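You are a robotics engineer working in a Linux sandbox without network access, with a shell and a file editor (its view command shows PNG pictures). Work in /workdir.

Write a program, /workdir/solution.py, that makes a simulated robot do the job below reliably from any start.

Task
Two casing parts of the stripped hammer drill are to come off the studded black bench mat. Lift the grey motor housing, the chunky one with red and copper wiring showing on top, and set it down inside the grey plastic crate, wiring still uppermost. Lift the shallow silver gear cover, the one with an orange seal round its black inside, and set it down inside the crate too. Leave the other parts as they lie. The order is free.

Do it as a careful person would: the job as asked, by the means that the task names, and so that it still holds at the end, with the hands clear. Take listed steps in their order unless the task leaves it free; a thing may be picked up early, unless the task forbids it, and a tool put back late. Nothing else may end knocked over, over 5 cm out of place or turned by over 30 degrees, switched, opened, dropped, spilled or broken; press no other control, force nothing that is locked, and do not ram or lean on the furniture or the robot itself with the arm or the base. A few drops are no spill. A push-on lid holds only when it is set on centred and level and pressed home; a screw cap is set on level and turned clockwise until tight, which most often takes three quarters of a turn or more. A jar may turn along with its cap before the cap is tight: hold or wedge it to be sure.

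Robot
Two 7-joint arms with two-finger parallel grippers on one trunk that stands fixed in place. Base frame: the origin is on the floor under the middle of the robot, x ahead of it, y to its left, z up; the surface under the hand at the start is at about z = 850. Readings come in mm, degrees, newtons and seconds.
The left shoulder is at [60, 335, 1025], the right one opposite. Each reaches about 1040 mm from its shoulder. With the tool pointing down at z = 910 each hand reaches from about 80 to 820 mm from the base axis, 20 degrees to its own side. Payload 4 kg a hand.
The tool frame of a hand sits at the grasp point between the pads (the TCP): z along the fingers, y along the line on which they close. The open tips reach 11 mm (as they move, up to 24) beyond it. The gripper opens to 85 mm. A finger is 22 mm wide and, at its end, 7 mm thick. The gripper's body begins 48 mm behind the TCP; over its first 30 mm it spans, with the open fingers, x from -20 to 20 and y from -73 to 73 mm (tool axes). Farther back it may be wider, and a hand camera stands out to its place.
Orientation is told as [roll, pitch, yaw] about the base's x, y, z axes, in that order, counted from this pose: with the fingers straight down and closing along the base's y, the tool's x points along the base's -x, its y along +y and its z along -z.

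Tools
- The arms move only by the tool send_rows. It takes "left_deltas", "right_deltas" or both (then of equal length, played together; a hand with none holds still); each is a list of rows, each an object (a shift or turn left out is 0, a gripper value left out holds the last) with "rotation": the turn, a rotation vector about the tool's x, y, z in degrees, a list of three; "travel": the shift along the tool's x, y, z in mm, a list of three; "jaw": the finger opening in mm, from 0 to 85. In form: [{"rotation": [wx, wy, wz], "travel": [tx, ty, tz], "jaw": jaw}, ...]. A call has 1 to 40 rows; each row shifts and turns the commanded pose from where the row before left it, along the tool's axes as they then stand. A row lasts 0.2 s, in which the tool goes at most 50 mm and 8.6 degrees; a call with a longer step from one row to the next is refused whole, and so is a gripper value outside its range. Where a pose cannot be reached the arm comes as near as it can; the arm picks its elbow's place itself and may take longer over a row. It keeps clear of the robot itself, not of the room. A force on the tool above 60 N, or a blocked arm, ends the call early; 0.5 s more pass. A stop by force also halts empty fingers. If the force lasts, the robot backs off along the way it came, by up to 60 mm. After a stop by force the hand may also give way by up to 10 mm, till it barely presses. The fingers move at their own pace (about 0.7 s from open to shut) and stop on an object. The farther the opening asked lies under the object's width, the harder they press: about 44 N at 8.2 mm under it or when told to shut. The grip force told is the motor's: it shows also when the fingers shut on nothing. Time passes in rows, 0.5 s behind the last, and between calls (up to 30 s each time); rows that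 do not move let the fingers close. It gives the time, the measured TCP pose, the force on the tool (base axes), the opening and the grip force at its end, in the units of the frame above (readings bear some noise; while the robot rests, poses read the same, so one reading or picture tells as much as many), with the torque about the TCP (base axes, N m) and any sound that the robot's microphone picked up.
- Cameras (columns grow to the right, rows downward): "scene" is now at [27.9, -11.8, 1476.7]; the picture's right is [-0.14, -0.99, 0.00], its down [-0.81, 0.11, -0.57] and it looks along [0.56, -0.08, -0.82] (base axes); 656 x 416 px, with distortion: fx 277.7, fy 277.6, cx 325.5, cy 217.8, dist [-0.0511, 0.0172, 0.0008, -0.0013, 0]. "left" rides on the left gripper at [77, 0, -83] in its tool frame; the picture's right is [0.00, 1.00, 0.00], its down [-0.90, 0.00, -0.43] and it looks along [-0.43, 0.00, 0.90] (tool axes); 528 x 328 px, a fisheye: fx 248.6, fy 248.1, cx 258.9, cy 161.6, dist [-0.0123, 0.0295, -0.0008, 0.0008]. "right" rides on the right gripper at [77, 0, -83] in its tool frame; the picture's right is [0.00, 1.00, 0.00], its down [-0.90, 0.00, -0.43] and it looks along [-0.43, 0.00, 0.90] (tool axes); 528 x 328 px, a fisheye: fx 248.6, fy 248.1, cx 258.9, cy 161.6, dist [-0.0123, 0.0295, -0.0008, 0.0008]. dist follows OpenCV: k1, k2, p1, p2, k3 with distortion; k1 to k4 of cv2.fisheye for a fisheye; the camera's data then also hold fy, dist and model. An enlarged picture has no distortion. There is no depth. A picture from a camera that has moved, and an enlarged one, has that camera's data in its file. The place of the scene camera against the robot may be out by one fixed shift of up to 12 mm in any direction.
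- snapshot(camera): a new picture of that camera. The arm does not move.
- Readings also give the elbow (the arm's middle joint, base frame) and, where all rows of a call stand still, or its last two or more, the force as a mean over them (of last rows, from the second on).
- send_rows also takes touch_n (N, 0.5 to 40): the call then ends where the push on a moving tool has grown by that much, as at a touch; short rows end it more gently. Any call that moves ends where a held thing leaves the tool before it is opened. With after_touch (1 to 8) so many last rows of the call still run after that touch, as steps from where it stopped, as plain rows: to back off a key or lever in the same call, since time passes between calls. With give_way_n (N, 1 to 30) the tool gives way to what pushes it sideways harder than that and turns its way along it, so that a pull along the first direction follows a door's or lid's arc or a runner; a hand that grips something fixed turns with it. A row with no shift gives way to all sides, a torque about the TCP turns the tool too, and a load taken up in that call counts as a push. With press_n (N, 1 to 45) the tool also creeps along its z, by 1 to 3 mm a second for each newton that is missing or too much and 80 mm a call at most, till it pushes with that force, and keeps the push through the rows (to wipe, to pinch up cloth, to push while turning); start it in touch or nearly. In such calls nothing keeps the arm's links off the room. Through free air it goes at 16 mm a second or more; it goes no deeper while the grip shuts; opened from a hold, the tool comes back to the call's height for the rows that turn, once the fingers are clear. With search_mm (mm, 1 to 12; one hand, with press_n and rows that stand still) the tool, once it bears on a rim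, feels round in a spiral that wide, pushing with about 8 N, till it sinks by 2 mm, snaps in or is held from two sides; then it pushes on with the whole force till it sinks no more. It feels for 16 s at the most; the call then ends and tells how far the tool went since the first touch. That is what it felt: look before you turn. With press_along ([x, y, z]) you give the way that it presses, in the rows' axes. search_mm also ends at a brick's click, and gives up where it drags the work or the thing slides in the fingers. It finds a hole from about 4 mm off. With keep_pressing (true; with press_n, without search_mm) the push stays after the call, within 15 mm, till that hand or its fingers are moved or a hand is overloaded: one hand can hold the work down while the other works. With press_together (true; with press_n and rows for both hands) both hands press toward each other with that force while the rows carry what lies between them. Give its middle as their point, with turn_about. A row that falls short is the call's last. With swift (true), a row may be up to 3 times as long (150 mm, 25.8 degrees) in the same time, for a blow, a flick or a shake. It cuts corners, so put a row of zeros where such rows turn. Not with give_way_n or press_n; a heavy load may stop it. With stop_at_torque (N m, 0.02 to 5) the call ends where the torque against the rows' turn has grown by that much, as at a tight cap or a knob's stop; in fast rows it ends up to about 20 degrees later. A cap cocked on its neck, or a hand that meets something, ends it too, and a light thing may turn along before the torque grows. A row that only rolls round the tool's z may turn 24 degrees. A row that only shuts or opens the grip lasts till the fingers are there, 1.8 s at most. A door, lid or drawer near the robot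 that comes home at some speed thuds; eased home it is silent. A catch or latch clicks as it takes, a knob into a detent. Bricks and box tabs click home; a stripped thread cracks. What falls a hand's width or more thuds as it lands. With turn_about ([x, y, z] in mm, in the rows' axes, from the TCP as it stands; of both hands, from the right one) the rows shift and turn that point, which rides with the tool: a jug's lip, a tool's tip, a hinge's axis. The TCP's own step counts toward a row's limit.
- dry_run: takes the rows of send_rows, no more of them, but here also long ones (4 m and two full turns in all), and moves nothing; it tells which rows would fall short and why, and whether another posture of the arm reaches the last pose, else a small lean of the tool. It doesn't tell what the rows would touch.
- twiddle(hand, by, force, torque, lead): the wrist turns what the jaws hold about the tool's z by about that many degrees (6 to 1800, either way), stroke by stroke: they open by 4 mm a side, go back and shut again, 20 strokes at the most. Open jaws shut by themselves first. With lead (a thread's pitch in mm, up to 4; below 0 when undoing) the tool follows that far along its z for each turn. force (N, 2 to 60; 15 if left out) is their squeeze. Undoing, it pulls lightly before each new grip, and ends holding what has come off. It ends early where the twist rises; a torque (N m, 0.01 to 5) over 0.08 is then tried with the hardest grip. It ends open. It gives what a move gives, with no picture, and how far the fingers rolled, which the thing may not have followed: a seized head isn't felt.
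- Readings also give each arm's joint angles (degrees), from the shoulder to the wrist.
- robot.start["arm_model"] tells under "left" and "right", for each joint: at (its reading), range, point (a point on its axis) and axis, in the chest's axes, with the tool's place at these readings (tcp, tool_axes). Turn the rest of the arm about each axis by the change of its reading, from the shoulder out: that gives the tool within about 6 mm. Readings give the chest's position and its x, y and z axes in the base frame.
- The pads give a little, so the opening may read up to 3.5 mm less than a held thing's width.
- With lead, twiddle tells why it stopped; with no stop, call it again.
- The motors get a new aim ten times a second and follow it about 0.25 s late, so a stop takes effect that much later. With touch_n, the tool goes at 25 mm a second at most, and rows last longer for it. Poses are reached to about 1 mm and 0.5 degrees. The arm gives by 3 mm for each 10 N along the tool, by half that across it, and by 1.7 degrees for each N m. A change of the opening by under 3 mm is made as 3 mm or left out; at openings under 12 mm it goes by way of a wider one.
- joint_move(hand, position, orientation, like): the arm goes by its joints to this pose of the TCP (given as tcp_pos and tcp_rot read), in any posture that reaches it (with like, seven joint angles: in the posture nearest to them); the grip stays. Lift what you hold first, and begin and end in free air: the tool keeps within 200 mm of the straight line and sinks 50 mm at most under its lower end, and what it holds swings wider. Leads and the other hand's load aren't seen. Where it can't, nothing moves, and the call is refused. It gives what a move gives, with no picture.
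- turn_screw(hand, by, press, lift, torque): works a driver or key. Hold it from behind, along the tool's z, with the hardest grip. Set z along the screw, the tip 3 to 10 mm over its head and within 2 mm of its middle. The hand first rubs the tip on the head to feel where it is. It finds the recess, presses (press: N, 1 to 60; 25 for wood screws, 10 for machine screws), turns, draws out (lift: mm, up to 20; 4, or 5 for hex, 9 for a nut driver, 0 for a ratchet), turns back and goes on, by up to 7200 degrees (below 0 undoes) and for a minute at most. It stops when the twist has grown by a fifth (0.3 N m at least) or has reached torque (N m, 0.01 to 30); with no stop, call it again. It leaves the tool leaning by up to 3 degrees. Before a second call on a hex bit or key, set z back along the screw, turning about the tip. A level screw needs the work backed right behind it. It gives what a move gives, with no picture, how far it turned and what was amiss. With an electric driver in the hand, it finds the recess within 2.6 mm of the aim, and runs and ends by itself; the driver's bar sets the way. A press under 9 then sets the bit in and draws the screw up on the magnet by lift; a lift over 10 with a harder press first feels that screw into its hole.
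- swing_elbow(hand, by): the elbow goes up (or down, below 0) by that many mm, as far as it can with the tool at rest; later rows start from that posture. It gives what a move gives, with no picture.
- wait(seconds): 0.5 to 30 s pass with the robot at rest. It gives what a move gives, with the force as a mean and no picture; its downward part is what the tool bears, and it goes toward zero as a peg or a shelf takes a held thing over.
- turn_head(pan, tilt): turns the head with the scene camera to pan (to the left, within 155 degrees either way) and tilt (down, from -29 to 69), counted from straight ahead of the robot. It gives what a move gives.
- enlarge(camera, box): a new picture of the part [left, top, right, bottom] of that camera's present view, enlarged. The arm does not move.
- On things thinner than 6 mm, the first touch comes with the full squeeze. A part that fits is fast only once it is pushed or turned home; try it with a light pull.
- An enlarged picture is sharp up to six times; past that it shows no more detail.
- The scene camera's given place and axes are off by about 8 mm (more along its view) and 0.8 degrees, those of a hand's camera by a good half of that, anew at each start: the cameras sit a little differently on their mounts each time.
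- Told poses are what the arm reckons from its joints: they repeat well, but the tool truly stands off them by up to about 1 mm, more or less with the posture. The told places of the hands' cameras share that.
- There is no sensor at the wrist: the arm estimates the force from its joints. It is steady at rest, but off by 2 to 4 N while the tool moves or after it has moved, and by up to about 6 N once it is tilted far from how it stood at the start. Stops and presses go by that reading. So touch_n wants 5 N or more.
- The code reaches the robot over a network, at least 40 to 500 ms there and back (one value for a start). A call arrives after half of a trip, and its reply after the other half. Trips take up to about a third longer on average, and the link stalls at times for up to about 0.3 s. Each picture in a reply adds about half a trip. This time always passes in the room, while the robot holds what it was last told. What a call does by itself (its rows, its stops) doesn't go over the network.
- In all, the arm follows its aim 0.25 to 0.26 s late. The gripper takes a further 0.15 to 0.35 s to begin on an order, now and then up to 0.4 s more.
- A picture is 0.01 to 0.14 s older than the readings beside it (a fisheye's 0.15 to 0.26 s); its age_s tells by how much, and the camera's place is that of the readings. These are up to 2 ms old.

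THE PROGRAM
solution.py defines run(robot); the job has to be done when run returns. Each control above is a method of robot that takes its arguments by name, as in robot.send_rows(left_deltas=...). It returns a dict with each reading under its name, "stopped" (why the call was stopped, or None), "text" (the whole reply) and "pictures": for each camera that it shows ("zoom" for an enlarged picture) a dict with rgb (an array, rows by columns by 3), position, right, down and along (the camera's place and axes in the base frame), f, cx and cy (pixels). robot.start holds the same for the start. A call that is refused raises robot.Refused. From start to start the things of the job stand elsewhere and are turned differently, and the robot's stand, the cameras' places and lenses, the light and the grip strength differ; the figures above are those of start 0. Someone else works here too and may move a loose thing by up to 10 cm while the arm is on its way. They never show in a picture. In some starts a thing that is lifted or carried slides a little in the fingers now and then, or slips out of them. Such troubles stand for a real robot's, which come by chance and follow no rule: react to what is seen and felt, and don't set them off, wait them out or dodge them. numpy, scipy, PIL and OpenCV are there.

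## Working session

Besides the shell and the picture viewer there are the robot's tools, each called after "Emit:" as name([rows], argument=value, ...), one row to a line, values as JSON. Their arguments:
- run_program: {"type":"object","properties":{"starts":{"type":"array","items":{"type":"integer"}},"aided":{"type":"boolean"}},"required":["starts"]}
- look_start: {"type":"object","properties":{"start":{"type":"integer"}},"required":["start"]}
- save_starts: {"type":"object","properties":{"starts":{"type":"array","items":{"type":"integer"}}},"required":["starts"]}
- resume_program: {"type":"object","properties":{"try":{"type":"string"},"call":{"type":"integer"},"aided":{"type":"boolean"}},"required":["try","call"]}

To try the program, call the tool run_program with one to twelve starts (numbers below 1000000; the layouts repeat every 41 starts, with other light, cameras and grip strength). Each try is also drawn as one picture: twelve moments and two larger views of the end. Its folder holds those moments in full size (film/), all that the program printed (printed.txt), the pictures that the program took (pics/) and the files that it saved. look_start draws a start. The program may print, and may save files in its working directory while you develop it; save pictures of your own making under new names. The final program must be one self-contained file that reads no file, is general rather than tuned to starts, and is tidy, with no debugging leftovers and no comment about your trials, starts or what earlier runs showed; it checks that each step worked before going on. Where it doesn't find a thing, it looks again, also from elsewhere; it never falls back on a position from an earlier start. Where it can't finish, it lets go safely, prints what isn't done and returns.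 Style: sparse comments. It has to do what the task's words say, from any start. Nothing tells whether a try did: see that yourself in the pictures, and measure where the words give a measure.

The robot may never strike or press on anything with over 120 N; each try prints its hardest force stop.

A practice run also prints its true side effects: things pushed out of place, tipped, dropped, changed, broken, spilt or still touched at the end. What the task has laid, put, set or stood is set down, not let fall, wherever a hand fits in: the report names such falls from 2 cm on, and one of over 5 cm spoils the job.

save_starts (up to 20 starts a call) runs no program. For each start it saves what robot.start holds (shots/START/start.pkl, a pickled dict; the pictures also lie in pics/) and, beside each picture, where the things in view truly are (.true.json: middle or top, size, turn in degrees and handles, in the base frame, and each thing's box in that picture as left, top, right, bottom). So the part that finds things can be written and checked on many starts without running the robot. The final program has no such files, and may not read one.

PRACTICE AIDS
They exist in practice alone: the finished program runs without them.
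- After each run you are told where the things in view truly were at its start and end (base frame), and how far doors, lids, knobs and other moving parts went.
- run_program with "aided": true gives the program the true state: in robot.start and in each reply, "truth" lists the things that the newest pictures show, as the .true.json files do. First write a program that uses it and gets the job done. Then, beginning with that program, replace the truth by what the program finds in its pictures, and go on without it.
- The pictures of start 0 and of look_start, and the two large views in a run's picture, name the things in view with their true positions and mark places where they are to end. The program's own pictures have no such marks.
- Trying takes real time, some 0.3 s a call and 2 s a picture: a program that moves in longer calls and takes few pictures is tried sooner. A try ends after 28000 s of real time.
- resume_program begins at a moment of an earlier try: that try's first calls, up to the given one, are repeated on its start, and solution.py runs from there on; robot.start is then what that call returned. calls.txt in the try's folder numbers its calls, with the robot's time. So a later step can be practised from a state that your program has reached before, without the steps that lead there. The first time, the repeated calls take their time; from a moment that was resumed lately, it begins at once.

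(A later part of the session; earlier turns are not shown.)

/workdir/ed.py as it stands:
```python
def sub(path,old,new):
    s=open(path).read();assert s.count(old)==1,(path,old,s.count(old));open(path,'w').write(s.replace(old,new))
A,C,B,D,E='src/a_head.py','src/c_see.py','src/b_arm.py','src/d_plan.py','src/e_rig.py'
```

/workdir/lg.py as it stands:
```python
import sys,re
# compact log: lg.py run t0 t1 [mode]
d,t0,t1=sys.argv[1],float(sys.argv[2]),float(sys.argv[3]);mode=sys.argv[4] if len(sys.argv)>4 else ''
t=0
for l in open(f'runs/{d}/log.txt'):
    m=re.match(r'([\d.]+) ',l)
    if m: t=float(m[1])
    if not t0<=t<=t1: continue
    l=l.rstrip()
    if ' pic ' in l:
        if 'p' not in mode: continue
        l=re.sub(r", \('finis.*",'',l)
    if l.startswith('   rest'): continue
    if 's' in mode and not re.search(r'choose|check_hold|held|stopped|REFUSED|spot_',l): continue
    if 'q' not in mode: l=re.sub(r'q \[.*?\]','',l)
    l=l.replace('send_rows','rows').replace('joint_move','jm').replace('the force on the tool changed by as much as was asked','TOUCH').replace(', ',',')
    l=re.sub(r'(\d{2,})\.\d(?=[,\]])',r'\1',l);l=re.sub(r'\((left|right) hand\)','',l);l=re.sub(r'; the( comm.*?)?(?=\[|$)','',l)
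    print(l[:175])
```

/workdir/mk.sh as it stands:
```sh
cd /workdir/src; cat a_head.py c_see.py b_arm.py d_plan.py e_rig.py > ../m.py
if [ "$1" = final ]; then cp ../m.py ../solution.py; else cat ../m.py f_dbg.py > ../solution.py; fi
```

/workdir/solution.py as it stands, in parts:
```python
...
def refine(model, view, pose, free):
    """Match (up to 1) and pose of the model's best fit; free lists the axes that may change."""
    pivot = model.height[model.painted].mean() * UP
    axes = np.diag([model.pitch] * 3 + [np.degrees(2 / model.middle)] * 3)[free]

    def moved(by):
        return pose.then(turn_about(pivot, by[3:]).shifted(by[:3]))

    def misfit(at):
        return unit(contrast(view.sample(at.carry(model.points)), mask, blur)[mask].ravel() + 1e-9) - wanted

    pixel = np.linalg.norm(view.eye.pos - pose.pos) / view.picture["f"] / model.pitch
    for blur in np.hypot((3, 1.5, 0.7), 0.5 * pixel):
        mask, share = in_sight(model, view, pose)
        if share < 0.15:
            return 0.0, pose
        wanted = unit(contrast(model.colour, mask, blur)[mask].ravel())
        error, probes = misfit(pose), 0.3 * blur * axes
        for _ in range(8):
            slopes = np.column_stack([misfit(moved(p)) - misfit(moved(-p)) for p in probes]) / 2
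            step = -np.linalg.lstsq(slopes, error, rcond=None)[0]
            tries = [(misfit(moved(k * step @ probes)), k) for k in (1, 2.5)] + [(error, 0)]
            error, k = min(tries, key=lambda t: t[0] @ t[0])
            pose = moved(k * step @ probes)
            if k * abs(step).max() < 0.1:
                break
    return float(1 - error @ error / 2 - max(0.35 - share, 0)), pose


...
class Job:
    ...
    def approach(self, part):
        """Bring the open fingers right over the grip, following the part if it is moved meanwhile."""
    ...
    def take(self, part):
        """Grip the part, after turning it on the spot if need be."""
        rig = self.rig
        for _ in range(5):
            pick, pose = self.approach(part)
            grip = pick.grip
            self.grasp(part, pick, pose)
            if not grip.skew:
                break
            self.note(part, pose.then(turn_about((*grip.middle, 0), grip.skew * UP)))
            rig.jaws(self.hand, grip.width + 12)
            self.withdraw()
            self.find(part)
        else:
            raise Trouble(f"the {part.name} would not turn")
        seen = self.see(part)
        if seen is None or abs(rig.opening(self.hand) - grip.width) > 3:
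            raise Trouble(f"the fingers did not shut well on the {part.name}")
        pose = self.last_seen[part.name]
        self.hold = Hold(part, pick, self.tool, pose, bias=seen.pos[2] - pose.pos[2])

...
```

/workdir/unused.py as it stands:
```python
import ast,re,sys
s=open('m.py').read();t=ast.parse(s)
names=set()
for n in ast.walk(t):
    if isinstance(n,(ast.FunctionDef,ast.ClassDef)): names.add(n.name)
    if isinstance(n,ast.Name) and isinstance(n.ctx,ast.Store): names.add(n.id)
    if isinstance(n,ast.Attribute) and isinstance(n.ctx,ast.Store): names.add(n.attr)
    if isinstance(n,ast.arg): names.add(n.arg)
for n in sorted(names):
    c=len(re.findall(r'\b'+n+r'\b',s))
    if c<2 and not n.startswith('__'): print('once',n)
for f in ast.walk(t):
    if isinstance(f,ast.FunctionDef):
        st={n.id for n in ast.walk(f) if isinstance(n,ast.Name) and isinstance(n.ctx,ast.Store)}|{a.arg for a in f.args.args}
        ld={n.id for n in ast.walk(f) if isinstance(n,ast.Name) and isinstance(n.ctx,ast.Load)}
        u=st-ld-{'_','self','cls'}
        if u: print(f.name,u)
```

Emit:
run_program(starts=[86,92,99,108,111,117,119,90])

```text
start 86: the simulator could not run this start; take another

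start 92: the program ran to its end; ended at 475 s after 213 calls; force stops 0; side effects: none; picture: runs/052_start92/film.png
truly, at the start (base frame, mm): motor housing middle [822.0, 236.0, 894.0], turned -90.0 degrees; parts crate top [395.0, -339.0, 862.0], turned 8.0 degrees; gear cover middle [901.0, -85.0, 865.0], turned -82.0 degrees; finished-work crate middle [395.0, -339.0, 935.0], turned 8.0 degrees; hammer cord middle [580.0, 476.0, 862.0]; cord clamp middle [654.0, 430.0, 853.0], turned -90.0 degrees; small digital scale tare button middle [389.0, 685.0, 759.0], slid to -0.0 (shut 0.0, open 2.0); hammer plug middle [537.0, 315.0, 866.0], turned -60.0 degrees; small digital scale middle [475.0, 740.0, 749.0], turned -90.0 degrees; 22 mm case screw middle [708.0, 435.0, 854.0], turned -22.0 degrees; 24 mm case screw middle [708.0, 418.0, 854.0], turned -143.0 degrees; 22 mm case screw middle [719.0, 402.0, 854.0], turned 163.0 degrees; oval bearing flange middle [739.0, 409.0, 856.0], turned -90.0 degrees; wired suppressor middle [765.0, 445.0, 857.0], turned -90.0 degrees; press ram middle [690.0, -570.0, 1042.0], slid to 0.0 (shut 0.0, open 32.0); long hex bolt middle [718.0, 333.0, 856.0], turned -116.0 degrees
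truly, at the end (base frame, mm): motor housing middle [320.0, -370.0, 906.0], turned -3.0 degrees; parts crate top [395.0, -339.0, 862.0], turned 8.0 degrees; gear cover middle [492.0, -357.0, 877.0], turned -72.0 degrees; scorched armature middle [320.0, -800.0, 871.0], turned -90.0 degrees; new armature middle [395.0, -800.0, 871.0], turned -90.0 degrees; grease brush middle [245.0, -820.0, 858.0], turned -90.0 degrees; face gear middle [405.0, -610.0, 857.0], turned -90.0 degrees; fuse test key middle [521.0, -856.0, 880.0], slid to -0.0 (shut 0.0, open 2.0); ball bearing started in its seat middle [525.0, -650.0, 872.0], slid to 0.0 (shut 0.0, open 6.0); motor end shield middle [525.0, -650.0, 860.0], turned -90.0 degrees
truly, parts that move: small digital scale tare button slides from 0 (shut) to 2 (open) mm: -0 at the start, -0 to -0 on the way, -0 at the end; press ram slides from 0 (shut) to 32 (open) mm: 0 at the start, 0 to 0 on the way, 0 at the end; ball bearing started in its seat slides from 0 (shut) to 6 (open) mm: 0 at the start, 0 to 0 on the way, 0 at the end; fuse test key slides from 0 (shut) to 2 (open) mm: -0 at the start, -0 to -0 on the way, -0 at the end; crank gear in the case turns from 0 (shut) to 360 (open) degrees: -0 at the start, -0 to -0 on the way, -0 at the end; hammer armature turns from 0 (shut) to 360 (open) degrees: -0 at the start, -0 to -0 on the way, -0 at the end; bit case lid turns from 0 (shut) to 170 (open) degrees: -0 at the start, -0 to -0 on the way, -0 at the end; press lever turns from 0 (shut) to 140 (open) degrees: -0 at the start, -0 to -0 on the way, -0 at the end
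motor housing: stopped in row 3 (left hand): the held thing left the tool; the commanded pose is now the measured one
motor housing: the motor housing has slid in the fingers
motor housing: stopped in row 4 (right hand): the held thing left the tool; the commanded pose is now the measured one
motor housing: the motor housing has slid in the fingers
The gear cover and the motor housing stand in the crate.

start 99: the program ran to its end; ended at 372 s after 183 calls; force stops 0; side effects: none; picture: runs/052_start99/film.png
truly, at the start (base frame, mm): motor housing middle [822.0, 236.0, 894.0], turned -90.0 degrees; parts crate top [429.0, -304.0, 862.0], turned 3.0 degrees; gear cover middle [896.0, -57.0, 865.0], turned 176.0 degrees; finished-work crate middle [429.0, -304.0, 935.0], turned 3.0 degrees; hammer cord middle [580.0, 476.0, 862.0]; press ram middle [690.0, -570.0, 1042.0], slid to 0.0 (shut 0.0, open 32.0); cord clamp middle [654.0, 430.0, 853.0], turned -90.0 degrees; small digital scale tare button middle [389.0, 685.0, 759.0], slid to -0.0 (shut 0.0, open 2.0); face gear middle [405.0, -610.0, 857.0], turned -90.0 degrees; hammer plug middle [537.0, 315.0, 866.0], turned -60.0 degrees; small digital scale middle [475.0, 740.0, 749.0], turned -90.0 degrees; 22 mm case screw middle [708.0, 435.0, 854.0], turned -22.0 degrees; ball bearing started in its seat middle [525.0, -650.0, 872.0], slid to 0.0 (shut 0.0, open 6.0); motor end shield middle [525.0, -650.0, 860.0], turned -90.0 degrees; 22 mm case screw middle [719.0, 402.0, 854.0], turned 163.0 degrees; oval bearing flange middle [739.0, 409.0, 856.0], turned -90.0 degrees
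truly, at the end (base frame, mm): motor housing middle [352.0, -283.0, 906.0], turned -86.0 degrees; gear cover middle [522.0, -281.0, 877.0], turned 104.0 degrees; scorched armature middle [320.0, -800.0, 871.0], turned -90.0 degrees; new armature middle [395.0, -800.0, 871.0], turned -90.0 degrees; grease brush middle [245.0, -820.0, 858.0], turned -90.0 degrees; face gear middle [405.0, -610.0, 857.0], turned -90.0 degrees; fuse test key middle [521.0, -856.0, 880.0], slid to -0.0 (shut 0.0, open 2.0); ball bearing started in its seat middle [525.0, -650.0, 872.0], slid to 0.0 (shut 0.0, open 6.0); motor end shield middle [525.0, -650.0, 860.0], turned -90.0 degrees
truly, parts that move: press ram slides from 0 (shut) to 32 (open) mm: 0 at the start, 0 to 0 on the way, 0 at the end; small digital scale tare button slides from 0 (shut) to 2 (open) mm: -0 at the start, -0 to -0 on the way, -0 at the end; ball bearing started in its seat slides from 0 (shut) to 6 (open) mm: 0 at the start, 0 to 0 on the way, 0 at the end; fuse test key slides from 0 (shut) to 2 (open) mm: -0 at the start, -0 to -0 on the way, -0 at the end; crank gear in the case turns from 0 (shut) to 360 (open) degrees: -0 at the start, -0 to -0 on the way, -0 at the end; hammer armature turns from 0 (shut) to 360 (open) degrees: -0 at the start, -0 to -0 on the way, -0 at the end; bit case lid turns from 0 (shut) to 170 (open) degrees: -0 at the start, -0 to -0 on the way, -0 at the end; press lever turns from 0 (shut) to 140 (open) degrees: -0 at the start, -0 to -0 on the way, -0 at the end
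The gear cover and the motor housing stand in the crate.

start 108: the program ran to its end; ended at 599 s after 284 calls; force stops 0; side effects: none; picture: runs/052_start108/film.png
truly, at the start (base frame, mm): motor housing middle [822.0, 236.0, 894.0], turned -90.0 degrees; parts crate top [390.0, -280.0, 862.0], turned -90.0 degrees; gear cover middle [849.0, -90.0, 865.0], turned -139.0 degrees; finished-work crate middle [390.0, -280.0, 935.0], turned -90.0 degrees; hammer cord middle [580.0, 476.0, 862.0]; press ram middle [690.0, -570.0, 1042.0], slid to 0.0 (shut 0.0, open 32.0); cord clamp middle [654.0, 430.0, 853.0], turned -90.0 degrees; small digital scale tare button middle [389.0, 685.0, 759.0], slid to -0.0 (shut 0.0, open 2.0); face gear middle [405.0, -610.0, 857.0], turned -90.0 degrees; hammer plug middle [537.0, 315.0, 866.0], turned -60.0 degrees; small digital scale middle [475.0, 740.0, 749.0], turned -90.0 degrees; 22 mm case screw middle [708.0, 435.0, 854.0], turned -22.0 degrees; ball bearing started in its seat middle [525.0, -650.0, 872.0], slid to 0.0 (shut 0.0, open 6.0); motor end shield middle [525.0, -650.0, 860.0], turned -90.0 degrees; 22 mm case screw middle [719.0, 402.0, 854.0], turned 163.0 degrees; oval bearing flange middle [739.0, 409.0, 856.0], turned -90.0 degrees
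truly, at the end (base frame, mm): motor housing middle [386.0, -206.0, 906.0], turned -170.0 degrees; parts crate top [390.0, -280.0, 862.0], turned -90.0 degrees; gear cover middle [426.0, -372.0, 877.0], turned -1.0 degrees; scorched armature middle [320.0, -800.0, 871.0], turned -90.0 degrees; new armature middle [395.0, -800.0, 871.0], turned -90.0 degrees; grease brush middle [245.0, -820.0, 858.0], turned -90.0 degrees; face gear middle [405.0, -610.0, 857.0], turned -90.0 degrees; fuse test key middle [521.0, -856.0, 880.0], slid to -0.0 (shut 0.0, open 2.0); ball bearing started in its seat middle [525.0, -650.0, 872.0], slid to 0.0 (shut 0.0, open 6.0); motor end shield middle [525.0, -650.0, 860.0], turned -90.0 degrees
truly, parts that move: press ram slides from 0 (shut) to 32 (open) mm: 0 at the start, 0 to 0 on the way, 0 at the end; small digital scale tare button slides from 0 (shut) to 2 (open) mm: -0 at the start, -0 to -0 on the way, -0 at the end; ball bearing started in its seat slides from 0 (shut) to 6 (open) mm: 0 at the start, 0 to 0 on the way, 0 at the end; press lever turns from 0 (shut) to 140 (open) degrees: -0 at the start, -0 to -0 on the way, -0 at the end; fuse test key slides from 0 (shut) to 2 (open) mm: -0 at the start, -0 to -0 on the way, -0 at the end; crank gear in the case turns from 0 (shut) to 360 (open) degrees: -0 at the start, -0 to -0 on the way, -0 at the end; hammer armature turns from 0 (shut) to 360 (open) degrees: -0 at the start, -0 to -0 on the way, -0 at the end; bit case lid turns from 0 (shut) to 170 (open) degrees: -0 at the start, -0 to -0 on the way, -0 at the end
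gear cover: stopped in row 4 (left hand): the held thing left the tool; the commanded pose is now the measured one
gear cover: stopped in row 7 (left hand): the held thing left the tool; the commanded pose is now the measured one
gear cover: the gear cover slipped out of the fingers
motor housing: the motor housing has slid in the fingers
motor housing: stopped in row 4 (left hand): the held thing left the tool; the commanded pose is now the measured one
motor housing: the fingers did not seat on the motor housing
motor housing: the motor housing has slid in the fingers
The gear cover and the motor housing stand in the crate.

start 111: the program ran to its end; ended at 726 s after 283 calls; force stops 0; side effects: none; picture: runs/052_start111/film.png
truly, at the start (base frame, mm): motor housing middle [872.0, 186.0, 894.0], turned -90.0 degrees; parts crate top [440.0, -330.0, 862.0], turned -90.0 degrees; gear cover middle [897.0, -142.0, 865.0], turned -150.0 degrees; finished-work crate middle [440.0, -330.0, 935.0], turned -90.0 degrees; hammer cord middle [630.0, 426.0, 862.0]; small digital scale tare button middle [439.0, 635.0, 759.0], slid to -0.0 (shut 0.0, open 2.0); small digital scale middle [525.0, 690.0, 749.0], turned -90.0 degrees; cord clamp middle [704.0, 380.0, 853.0], turned -90.0 degrees; hammer plug middle [587.0, 265.0, 866.0], turned -60.0 degrees; oval bearing flange middle [789.0, 359.0, 856.0], turned -90.0 degrees; glued pad of job cards middle [480.0, 870.0, 744.0], turned -90.0 degrees; wired suppressor middle [815.0, 395.0, 857.0], turned -90.0 degrees; long hex bolt middle [768.0, 283.0, 856.0], turned -116.0 degrees
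truly, at the end (base frame, mm): motor housing middle [460.0, -246.0, 906.0], turned -101.0 degrees; parts crate top [440.0, -330.0, 862.0], turned -90.0 degrees; gear cover middle [403.0, -418.0, 877.0], turned 180.0 degrees; scorched armature middle [370.0, -850.0, 871.0], turned -90.0 degrees; grease brush middle [295.0, -870.0, 858.0], turned -90.0 degrees; new armature middle [445.0, -850.0, 871.0], turned -90.0 degrees; face gear middle [455.0, -660.0, 857.0], turned -90.0 degrees
truly, parts that move: small digital scale tare button slides from 0 (shut) to 2 (open) mm: -0 at the start, -0 to -0 on the way, -0 at the end; crank gear in the case turns from 0 (shut) to 360 (open) degrees: -0 at the start, -0 to -0 on the way, -0 at the end; hammer armature turns from 0 (shut) to 360 (open) degrees: -0 at the start, -0 to -0 on the way, -0 at the end; bit case lid turns from 0 (shut) to 170 (open) degrees: -0 at the start, -0 to -0 on the way, -0 at the end; press ram slides from 0 (shut) to 32 (open) mm: 0 at the start, 0 to 0 on the way, 0 at the end; ball bearing started in its seat slides from 0 (shut) to 6 (open) mm: 0 at the start, 0 to 0 on the way, 0 at the end; sander switch slides from 0 (shut) to 7 (open) mm: 0 at the start, 0 to 0 on the way, 0 at the end; hammer trigger slides from 0 (shut) to 5 (open) mm: -0 at the start, -0 to -0 on the way, -0 at the end
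gear cover: the gear cover would not turn
gear cover: stopped in row 2 (right hand): the held thing left the tool; the commanded pose is now the measured one
gear cover: stopped in row 4 (right hand): the held thing left the tool; the commanded pose is now the measured one
gear cover: stopped in row 4 (right hand): the held thing left the tool; the commanded pose is now the measured one
motor housing: stopped in row 3 (left hand): the held thing left the tool; the commanded pose is now the measured one
motor housing: the motor housing slipped out of the fingers
The gear cover and the motor housing stand in the crate.

start 117: the program ran to its end; ended at 355 s after 177 calls; force stops 0; side effects: none; picture: runs/052_start117/film.png
truly, at the start (base frame, mm): motor housing middle [772.0, 136.0, 894.0], turned -90.0 degrees; parts crate top [284.0, -234.0, 862.0], turned -91.0 degrees; gear cover middle [782.0, -186.0, 865.0], turned -169.0 degrees; finished-work crate middle [284.0, -234.0, 935.0], turned -91.0 degrees; hammer cord middle [530.0, 376.0, 862.0]; small digital scale middle [425.0, 640.0, 749.0], turned -90.0 degrees; small digital scale tare button middle [339.0, 585.0, 759.0], slid to -0.0 (shut 0.0, open 2.0); cord clamp middle [604.0, 330.0, 853.0], turned -90.0 degrees; 22 mm case screw middle [658.0, 335.0, 854.0], turned -22.0 degrees; wire snap ring middle [669.0, -136.0, 851.0], turned -90.0 degrees; 24 mm case screw middle [658.0, 318.0, 854.0], turned -143.0 degrees; hammer gear case middle [570.0, -44.0, 894.0], turned -67.0 degrees; wired suppressor middle [715.0, 345.0, 857.0], turned -90.0 degrees; 27 mm case screw middle [652.0, 295.0, 854.0], turned 81.0 degrees; 22 mm case screw middle [669.0, 302.0, 854.0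], turned 163.0 degrees; oval bearing flange middle [689.0, 309.0, 856.0], turned -90.0 degrees
truly, at the end (base frame, mm): motor housing middle [301.0, -163.0, 906.0], turned 149.0 degrees; parts crate top [284.0, -234.0, 862.0], turned -91.0 degrees; gear cover middle [248.0, -318.0, 877.0], turned 178.0 degrees; face gear middle [355.0, -710.0, 857.0], turned -90.0 degrees; scorched armature middle [270.0, -900.0, 871.0], turned -90.0 degrees; new armature middle [345.0, -900.0, 871.0], turned -90.0 degrees; ball bearing started in its seat middle [475.0, -750.0, 872.0], slid to 0.0 (shut 0.0, open 6.0); press ram middle [640.0, -670.0, 1042.0], slid to 0.0 (shut 0.0, open 32.0); grease brush middle [195.0, -920.0, 858.0], turned -90.0 degrees; motor end shield middle [475.0, -750.0, 860.0], turned -90.0 degrees; press lever middle [707.0, -720.0, 1176.0], turned to -0.0 degrees (shut 0.0, open 140.0); fuse test key middle [471.0, -956.0, 880.0], slid to -0.0 (shut 0.0, open 2.0)
truly, parts that move: small digital scale tare button slides from 0 (shut) to 2 (open) mm: -0 at the start, -0 to -0 on the way, -0 at the end; crank gear in the case turns from 0 (shut) to 360 (open) degrees: -0 at the start, -0 to -0 on the way, -0 at the end; press ram slides from 0 (shut) to 32 (open) mm: 0 at the start, 0 to 0 on the way, 0 at the end; ball bearing started in its seat slides from 0 (shut) to 6 (open) mm: 0 at the start, 0 to 0 on the way, 0 at the end; press lever turns from 0 (shut) to 140 (open) degrees: -0 at the start, -0 to -0 on the way, -0 at the end; fuse test key slides from 0 (shut) to 2 (open) mm: -0 at the start, -0 to -0 on the way, -0 at the end; hammer armature turns from 0 (shut) to 360 (open) degrees: -0 at the start, -0 to -0 on the way, -0 at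 the end; bit case lid turns from 0 (shut) to 170 (open) degrees: -0 at the start, -0 to -0 on the way, -0 at the end
The gear cover and the motor housing stand in the crate.

start 119: the program ran to its end; ended at 367 s after 167 calls; force stops 0; side effects: none; picture: runs/052_start119/film.png
truly, at the start (base frame, mm): motor housing middle [872.0, 136.0, 894.0], turned -90.0 degrees; parts crate top [381.0, -292.0, 862.0], turned -87.0 degrees; gear cover middle [882.0, -174.0, 865.0], turned 174.0 degrees; finished-work crate middle [381.0, -292.0, 935.0], turned -87.0 degrees; small digital scale tare button middle [439.0, 585.0, 759.0], slid to -0.0 (shut 0.0, open 2.0); hammer cord middle [630.0, 376.0, 862.0]; small digital scale middle [525.0, 640.0, 749.0], turned -90.0 degrees; cord clamp middle [704.0, 330.0, 853.0], turned -90.0 degrees; glued pad of job cards middle [480.0, 820.0, 744.0], turned -90.0 degrees; hammer plug middle [587.0, 215.0, 866.0], turned -60.0 degrees; cup of bath detergent middle [575.0, 895.0, 787.0], turned -90.0 degrees; wired suppressor middle [815.0, 345.0, 857.0], turned -90.0 degrees; oval bearing flange middle [789.0, 309.0, 856.0], turned -90.0 degrees; hammer gear case middle [670.0, -44.0, 894.0], turned -67.0 degrees
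truly, at the end (base frame, mm): motor housing middle [373.0, -208.0, 906.0], turned -167.0 degrees; parts crate top [381.0, -292.0, 862.0], turned -87.0 degrees; gear cover middle [412.0, -377.0, 877.0], turned 14.0 degrees; scorched armature middle [370.0, -900.0, 871.0], turned -90.0 degrees; grease brush middle [295.0, -920.0, 858.0], turned -90.0 degrees; face gear middle [455.0, -710.0, 857.0], turned -90.0 degrees; new armature middle [445.0, -900.0, 871.0], turned -90.0 degrees; ball bearing started in its seat middle [575.0, -750.0, 872.0], slid to 0.0 (shut 0.0, open 6.0)
truly, parts that move: small digital scale tare button slides from 0 (shut) to 2 (open) mm: -0 at the start, -0 to -0 on the way, -0 at the end; ball bearing started in its seat slides from 0 (shut) to 6 (open) mm: 0 at the start, 0 to 0 on the way, 0 at the end; crank gear in the case turns from 0 (shut) to 360 (open) degrees: -0 at the start, -0 to -0 on the way, -0 at the end; hammer armature turns from 0 (shut) to 360 (open) degrees: -0 at the start, -0 to -0 on the way, -0 at the end; bit case lid turns from 0 (shut) to 170 (open) degrees: -0 at the start, -0 to -0 on the way, -0 at the end; press ram slides from 0 (shut) to 32 (open) mm: 0 at the start, 0 to 0 on the way, 0 at the end; press lever turns from 0 (shut) to 140 (open) degrees: -0 at the start, -0 to -0 on the way, -0 at the end; sander switch slides from 0 (shut) to 7 (open) mm: 0 at the start, 0 to 0 on the way, 0 at the end
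The gear cover and the motor housing stand in the crate.

start 90: the program ran to its end; ended at 363 s after 175 calls; force stops 0; side effects: none; picture: runs/052_start90/film.png
truly, at the start (base frame, mm): motor housing middle [872.0, 236.0, 894.0], turned -90.0 degrees; parts crate top [376.0, -302.0, 862.0], turned 92.0 degrees; gear cover middle [928.0, -97.0, 865.0], turned 70.0 degrees; finished-work crate middle [376.0, -302.0, 935.0], turned 92.0 degrees; hammer cord middle [630.0, 476.0, 862.0]; face gear middle [455.0, -610.0, 857.0], turned -90.0 degrees; small digital scale tare button middle [439.0, 685.0, 759.0], slid to -0.0 (shut 0.0, open 2.0); press ram middle [740.0, -570.0, 1042.0], slid to 0.0 (shut 0.0, open 32.0); cord clamp middle [704.0, 430.0, 853.0], turned -90.0 degrees; hammer plug middle [587.0, 315.0, 866.0], turned -60.0 degrees; ball bearing started in its seat middle [575.0, -650.0, 872.0], slid to 0.0 (shut 0.0, open 6.0); small digital scale middle [525.0, 740.0, 749.0], turned -90.0 degrees; motor end shield middle [575.0, -650.0, 860.0], turned -90.0 degrees; 22 mm case screw middle [758.0, 435.0, 854.0], turned -22.0 degrees
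truly, at the end (base frame, mm): motor housing middle [346.0, -230.0, 906.0], turned -157.0 degrees; parts crate top [376.0, -302.0, 862.0], turned 92.0 degrees; gear cover middle [403.0, -393.0, 877.0], turned 13.0 degrees; scorched armature middle [370.0, -800.0, 871.0], turned -90.0 degrees; grease brush middle [295.0, -820.0, 858.0], turned -90.0 degrees; new armature middle [445.0, -800.0, 871.0], turned -90.0 degrees; face gear middle [455.0, -610.0, 857.0], turned -90.0 degrees
truly, parts that move: small digital scale tare button slides from 0 (shut) to 2 (open) mm: -0 at the start, -0 to -0 on the way, -0 at the end; press ram slides from 0 (shut) to 32 (open) mm: 0 at the start, 0 to 0 on the way, 0 at the end; ball bearing started in its seat slides from 0 (shut) to 6 (open) mm: 0 at the start, 0 to 0 on the way, 0 at the end; crank gear in the case turns from 0 (shut) to 360 (open) degrees: -0 at the start, -0 to -0 on the way, -0 at the end; hammer armature turns from 0 (shut) to 360 (open) degrees: -0 at the start, -0 to -0 on the way, -0 at the end; bit case lid turns from 0 (shut) to 170 (open) degrees: -0 at the start, -0 to -0 on the way, -0 at the end; press lever turns from 0 (shut) to 140 (open) degrees: -0 at the start, -0 to -0 on the way, -0 at the end; sander switch slides from 0 (shut) to 7 (open) mm: 0 at the start, 0 to 0 on the way, 0 at the end
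The gear cover and the motor housing stand in the crate.
```

```bash
cd /workdir && cat > ends.py <<'E'
import sys,glob,cv2,numpy as np
ims=[]
for r in sorted(sum((glob.glob(f'runs/{a}_*') for a in sys.argv[1:]),[])):
    f=sorted(glob.glob(r+'/film/*.png'))
    if not f: continue
    im=cv2.imread(f[-1]);h,w=im.shape[:2];im=cv2.resize(im[int(.15*h):int(.9*h),int(.1*w):int(.95*w)],(560,312),interpolation=cv2.INTER_CUBIC);cv2.putText(im,r[9:],(4,20),0,0.7,(0,255,255),2);ims.append(im)
while len(ims)%3: ims.append(np.zeros_like(ims[0]))
cv2.imwrite('v/a.png',np.vstack([np.hstack(ims[i:i+3]) for i in range(0,len(ims),3)]))
E
python ends.py 052; python lg.py 052_start111 100 330 | grep "choose\|saw\|TOUCH\| [0-9.]* [2-4][0-9]\.[0-9] $" | cut -c1-125 | awk '/choose/{print last; print} /saw/{last=$0} /rows/{print}' | head -60
```

```text
   saw finis [0.92,0.92,0.82,0.82,0.82,0.83] ([435,-327,846],-90.4) None
   choose_pick ('left',85,'skew',35,'tilt',46,'sw',0.0,'pull',0,-64.5)
182.7 rows left [838,-170,889] [-0.1,46,150] F [0.1,0.5,-0.1] w 46.4 0.5  stopped in row 16 : TOUCH
   saw gear  [0.78] ([884,-137,848],-130.8) None
   choose_pick ('right',85,'skew',35,'tilt',22,'sw',0.0,'pull',0,-25.4)
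236.6 rows right [839,-179,889] [-0.1,21,169] F [-0.7,-0.4,1.7] w 46.0 0.0  stopped in row 16 : TOUCH
239.7 rows right [839,-178,901] [-0.1,22,168] F [-1.8,0.3,6.0] w 0.0 32.0 
   saw gear  [0.36,0.72,0.26,0.22,0.23,0.31,0.24,0.72] ([869,-135,850],-114.3) None
   choose_pick ('left',56,'skew',20,'tilt',48,'sw',0.0,'pull',0,-40.2)
287.5 rows left [886,-108,890] [0.4,48,142] F [-0.4,0.8,-1.4] w 26.8 0.0  stopped in row 15 : TOUCH
290.3 rows left [886,-108,893] [0.2,47,142] F [-1.3,-1.0,-2.1] w 6.0 40.2 
   saw gear  [0.77] ([878,-142,850],-95.5) None
   choose_pick ('right',56,'skew',35,'tilt',38,'sw',0.0,'pull',0,-15.4)
326.9 rows right [884,-110,891] [-0.1,38,174] F [1.0,1.4,1.9] w 26.8 0.1  stopped in row 17 : TOUCH
329.8 rows right [884,-110,895] [-0.1,38,174] F [-0.5,0.3,2.7] w 5.2 40.1 
```

View /workdir/v/a.png

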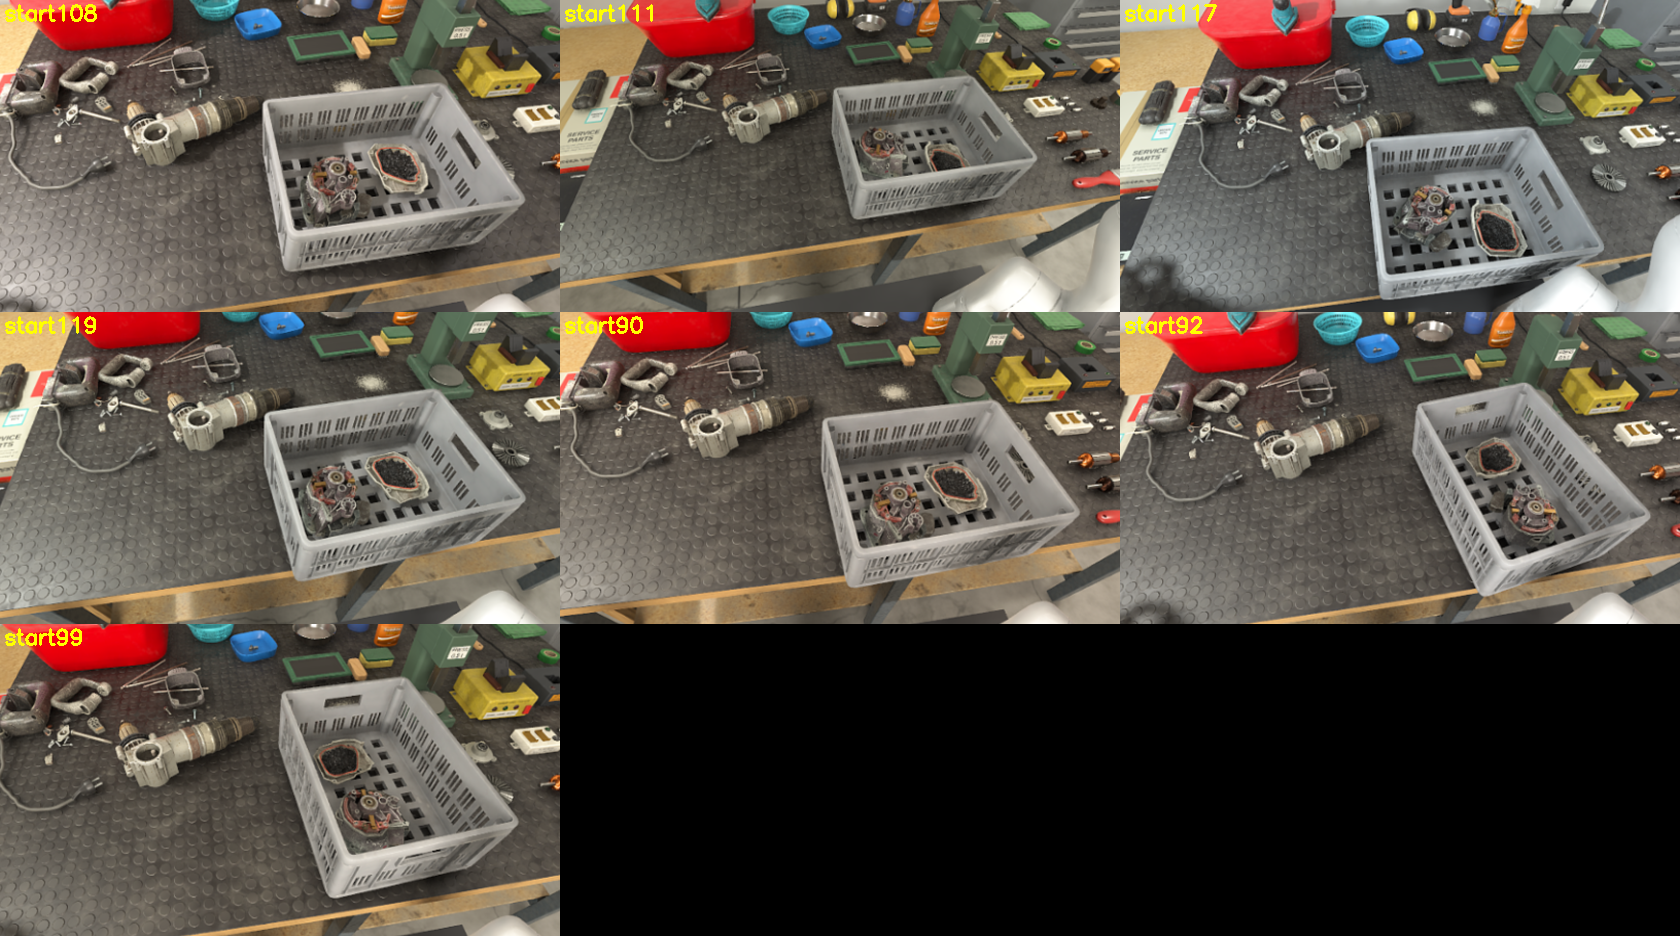

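```bash
cd /workdir && python - <<'E'
from ed import *
sub(E,'''        for _ in range(5):
            pick, pose = self.approach(part)''','''        for _ in range(8):
            pick, pose = self.approach(part)''')
E
sh mk.sh final; awk 'length>120' solution.py; python unused.py; grep -n "open(\|pickle\|truth\|np.load\|np.save" solution.py; grep -n "#" solution.py | grep -v -- "-----"; wc -l solution.py; md5sum solution.py; cp solution.py final_candidate.txt
```

```text
345:        return pose  # mostly hidden, but just where it should be
348:    if 0.26 < match < 0.54 and in_sight(model, view, pose)[1] > 0.5:  # a poor match may come from a slant
381:    # Screws and the like are too low to measure, but light against the mat.
431:TALL_TOOLS = (610, -530)  # the bench's far right corner, beyond this x and y, is kept clear of
580:# hang: how a lifted part tips in the fingers; swing: how far that brings its foot ahead.
936:    # ---- getting about
993:    # ---- looking
1060:            if pose.tilt > 3 or (raised > 4 and self.hand in self.rig.camera_offsets):  # it lies on something
1104:    # ---- where to put a part
1144:    # ---- taking a part
1203:        # Three stops at one height show that the whole part stands that much higher.
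1247:    # ---- carrying it and putting it down
1364 solution.py
bbdff964dd1c866602f58bc6e9604e95  solution.py
```

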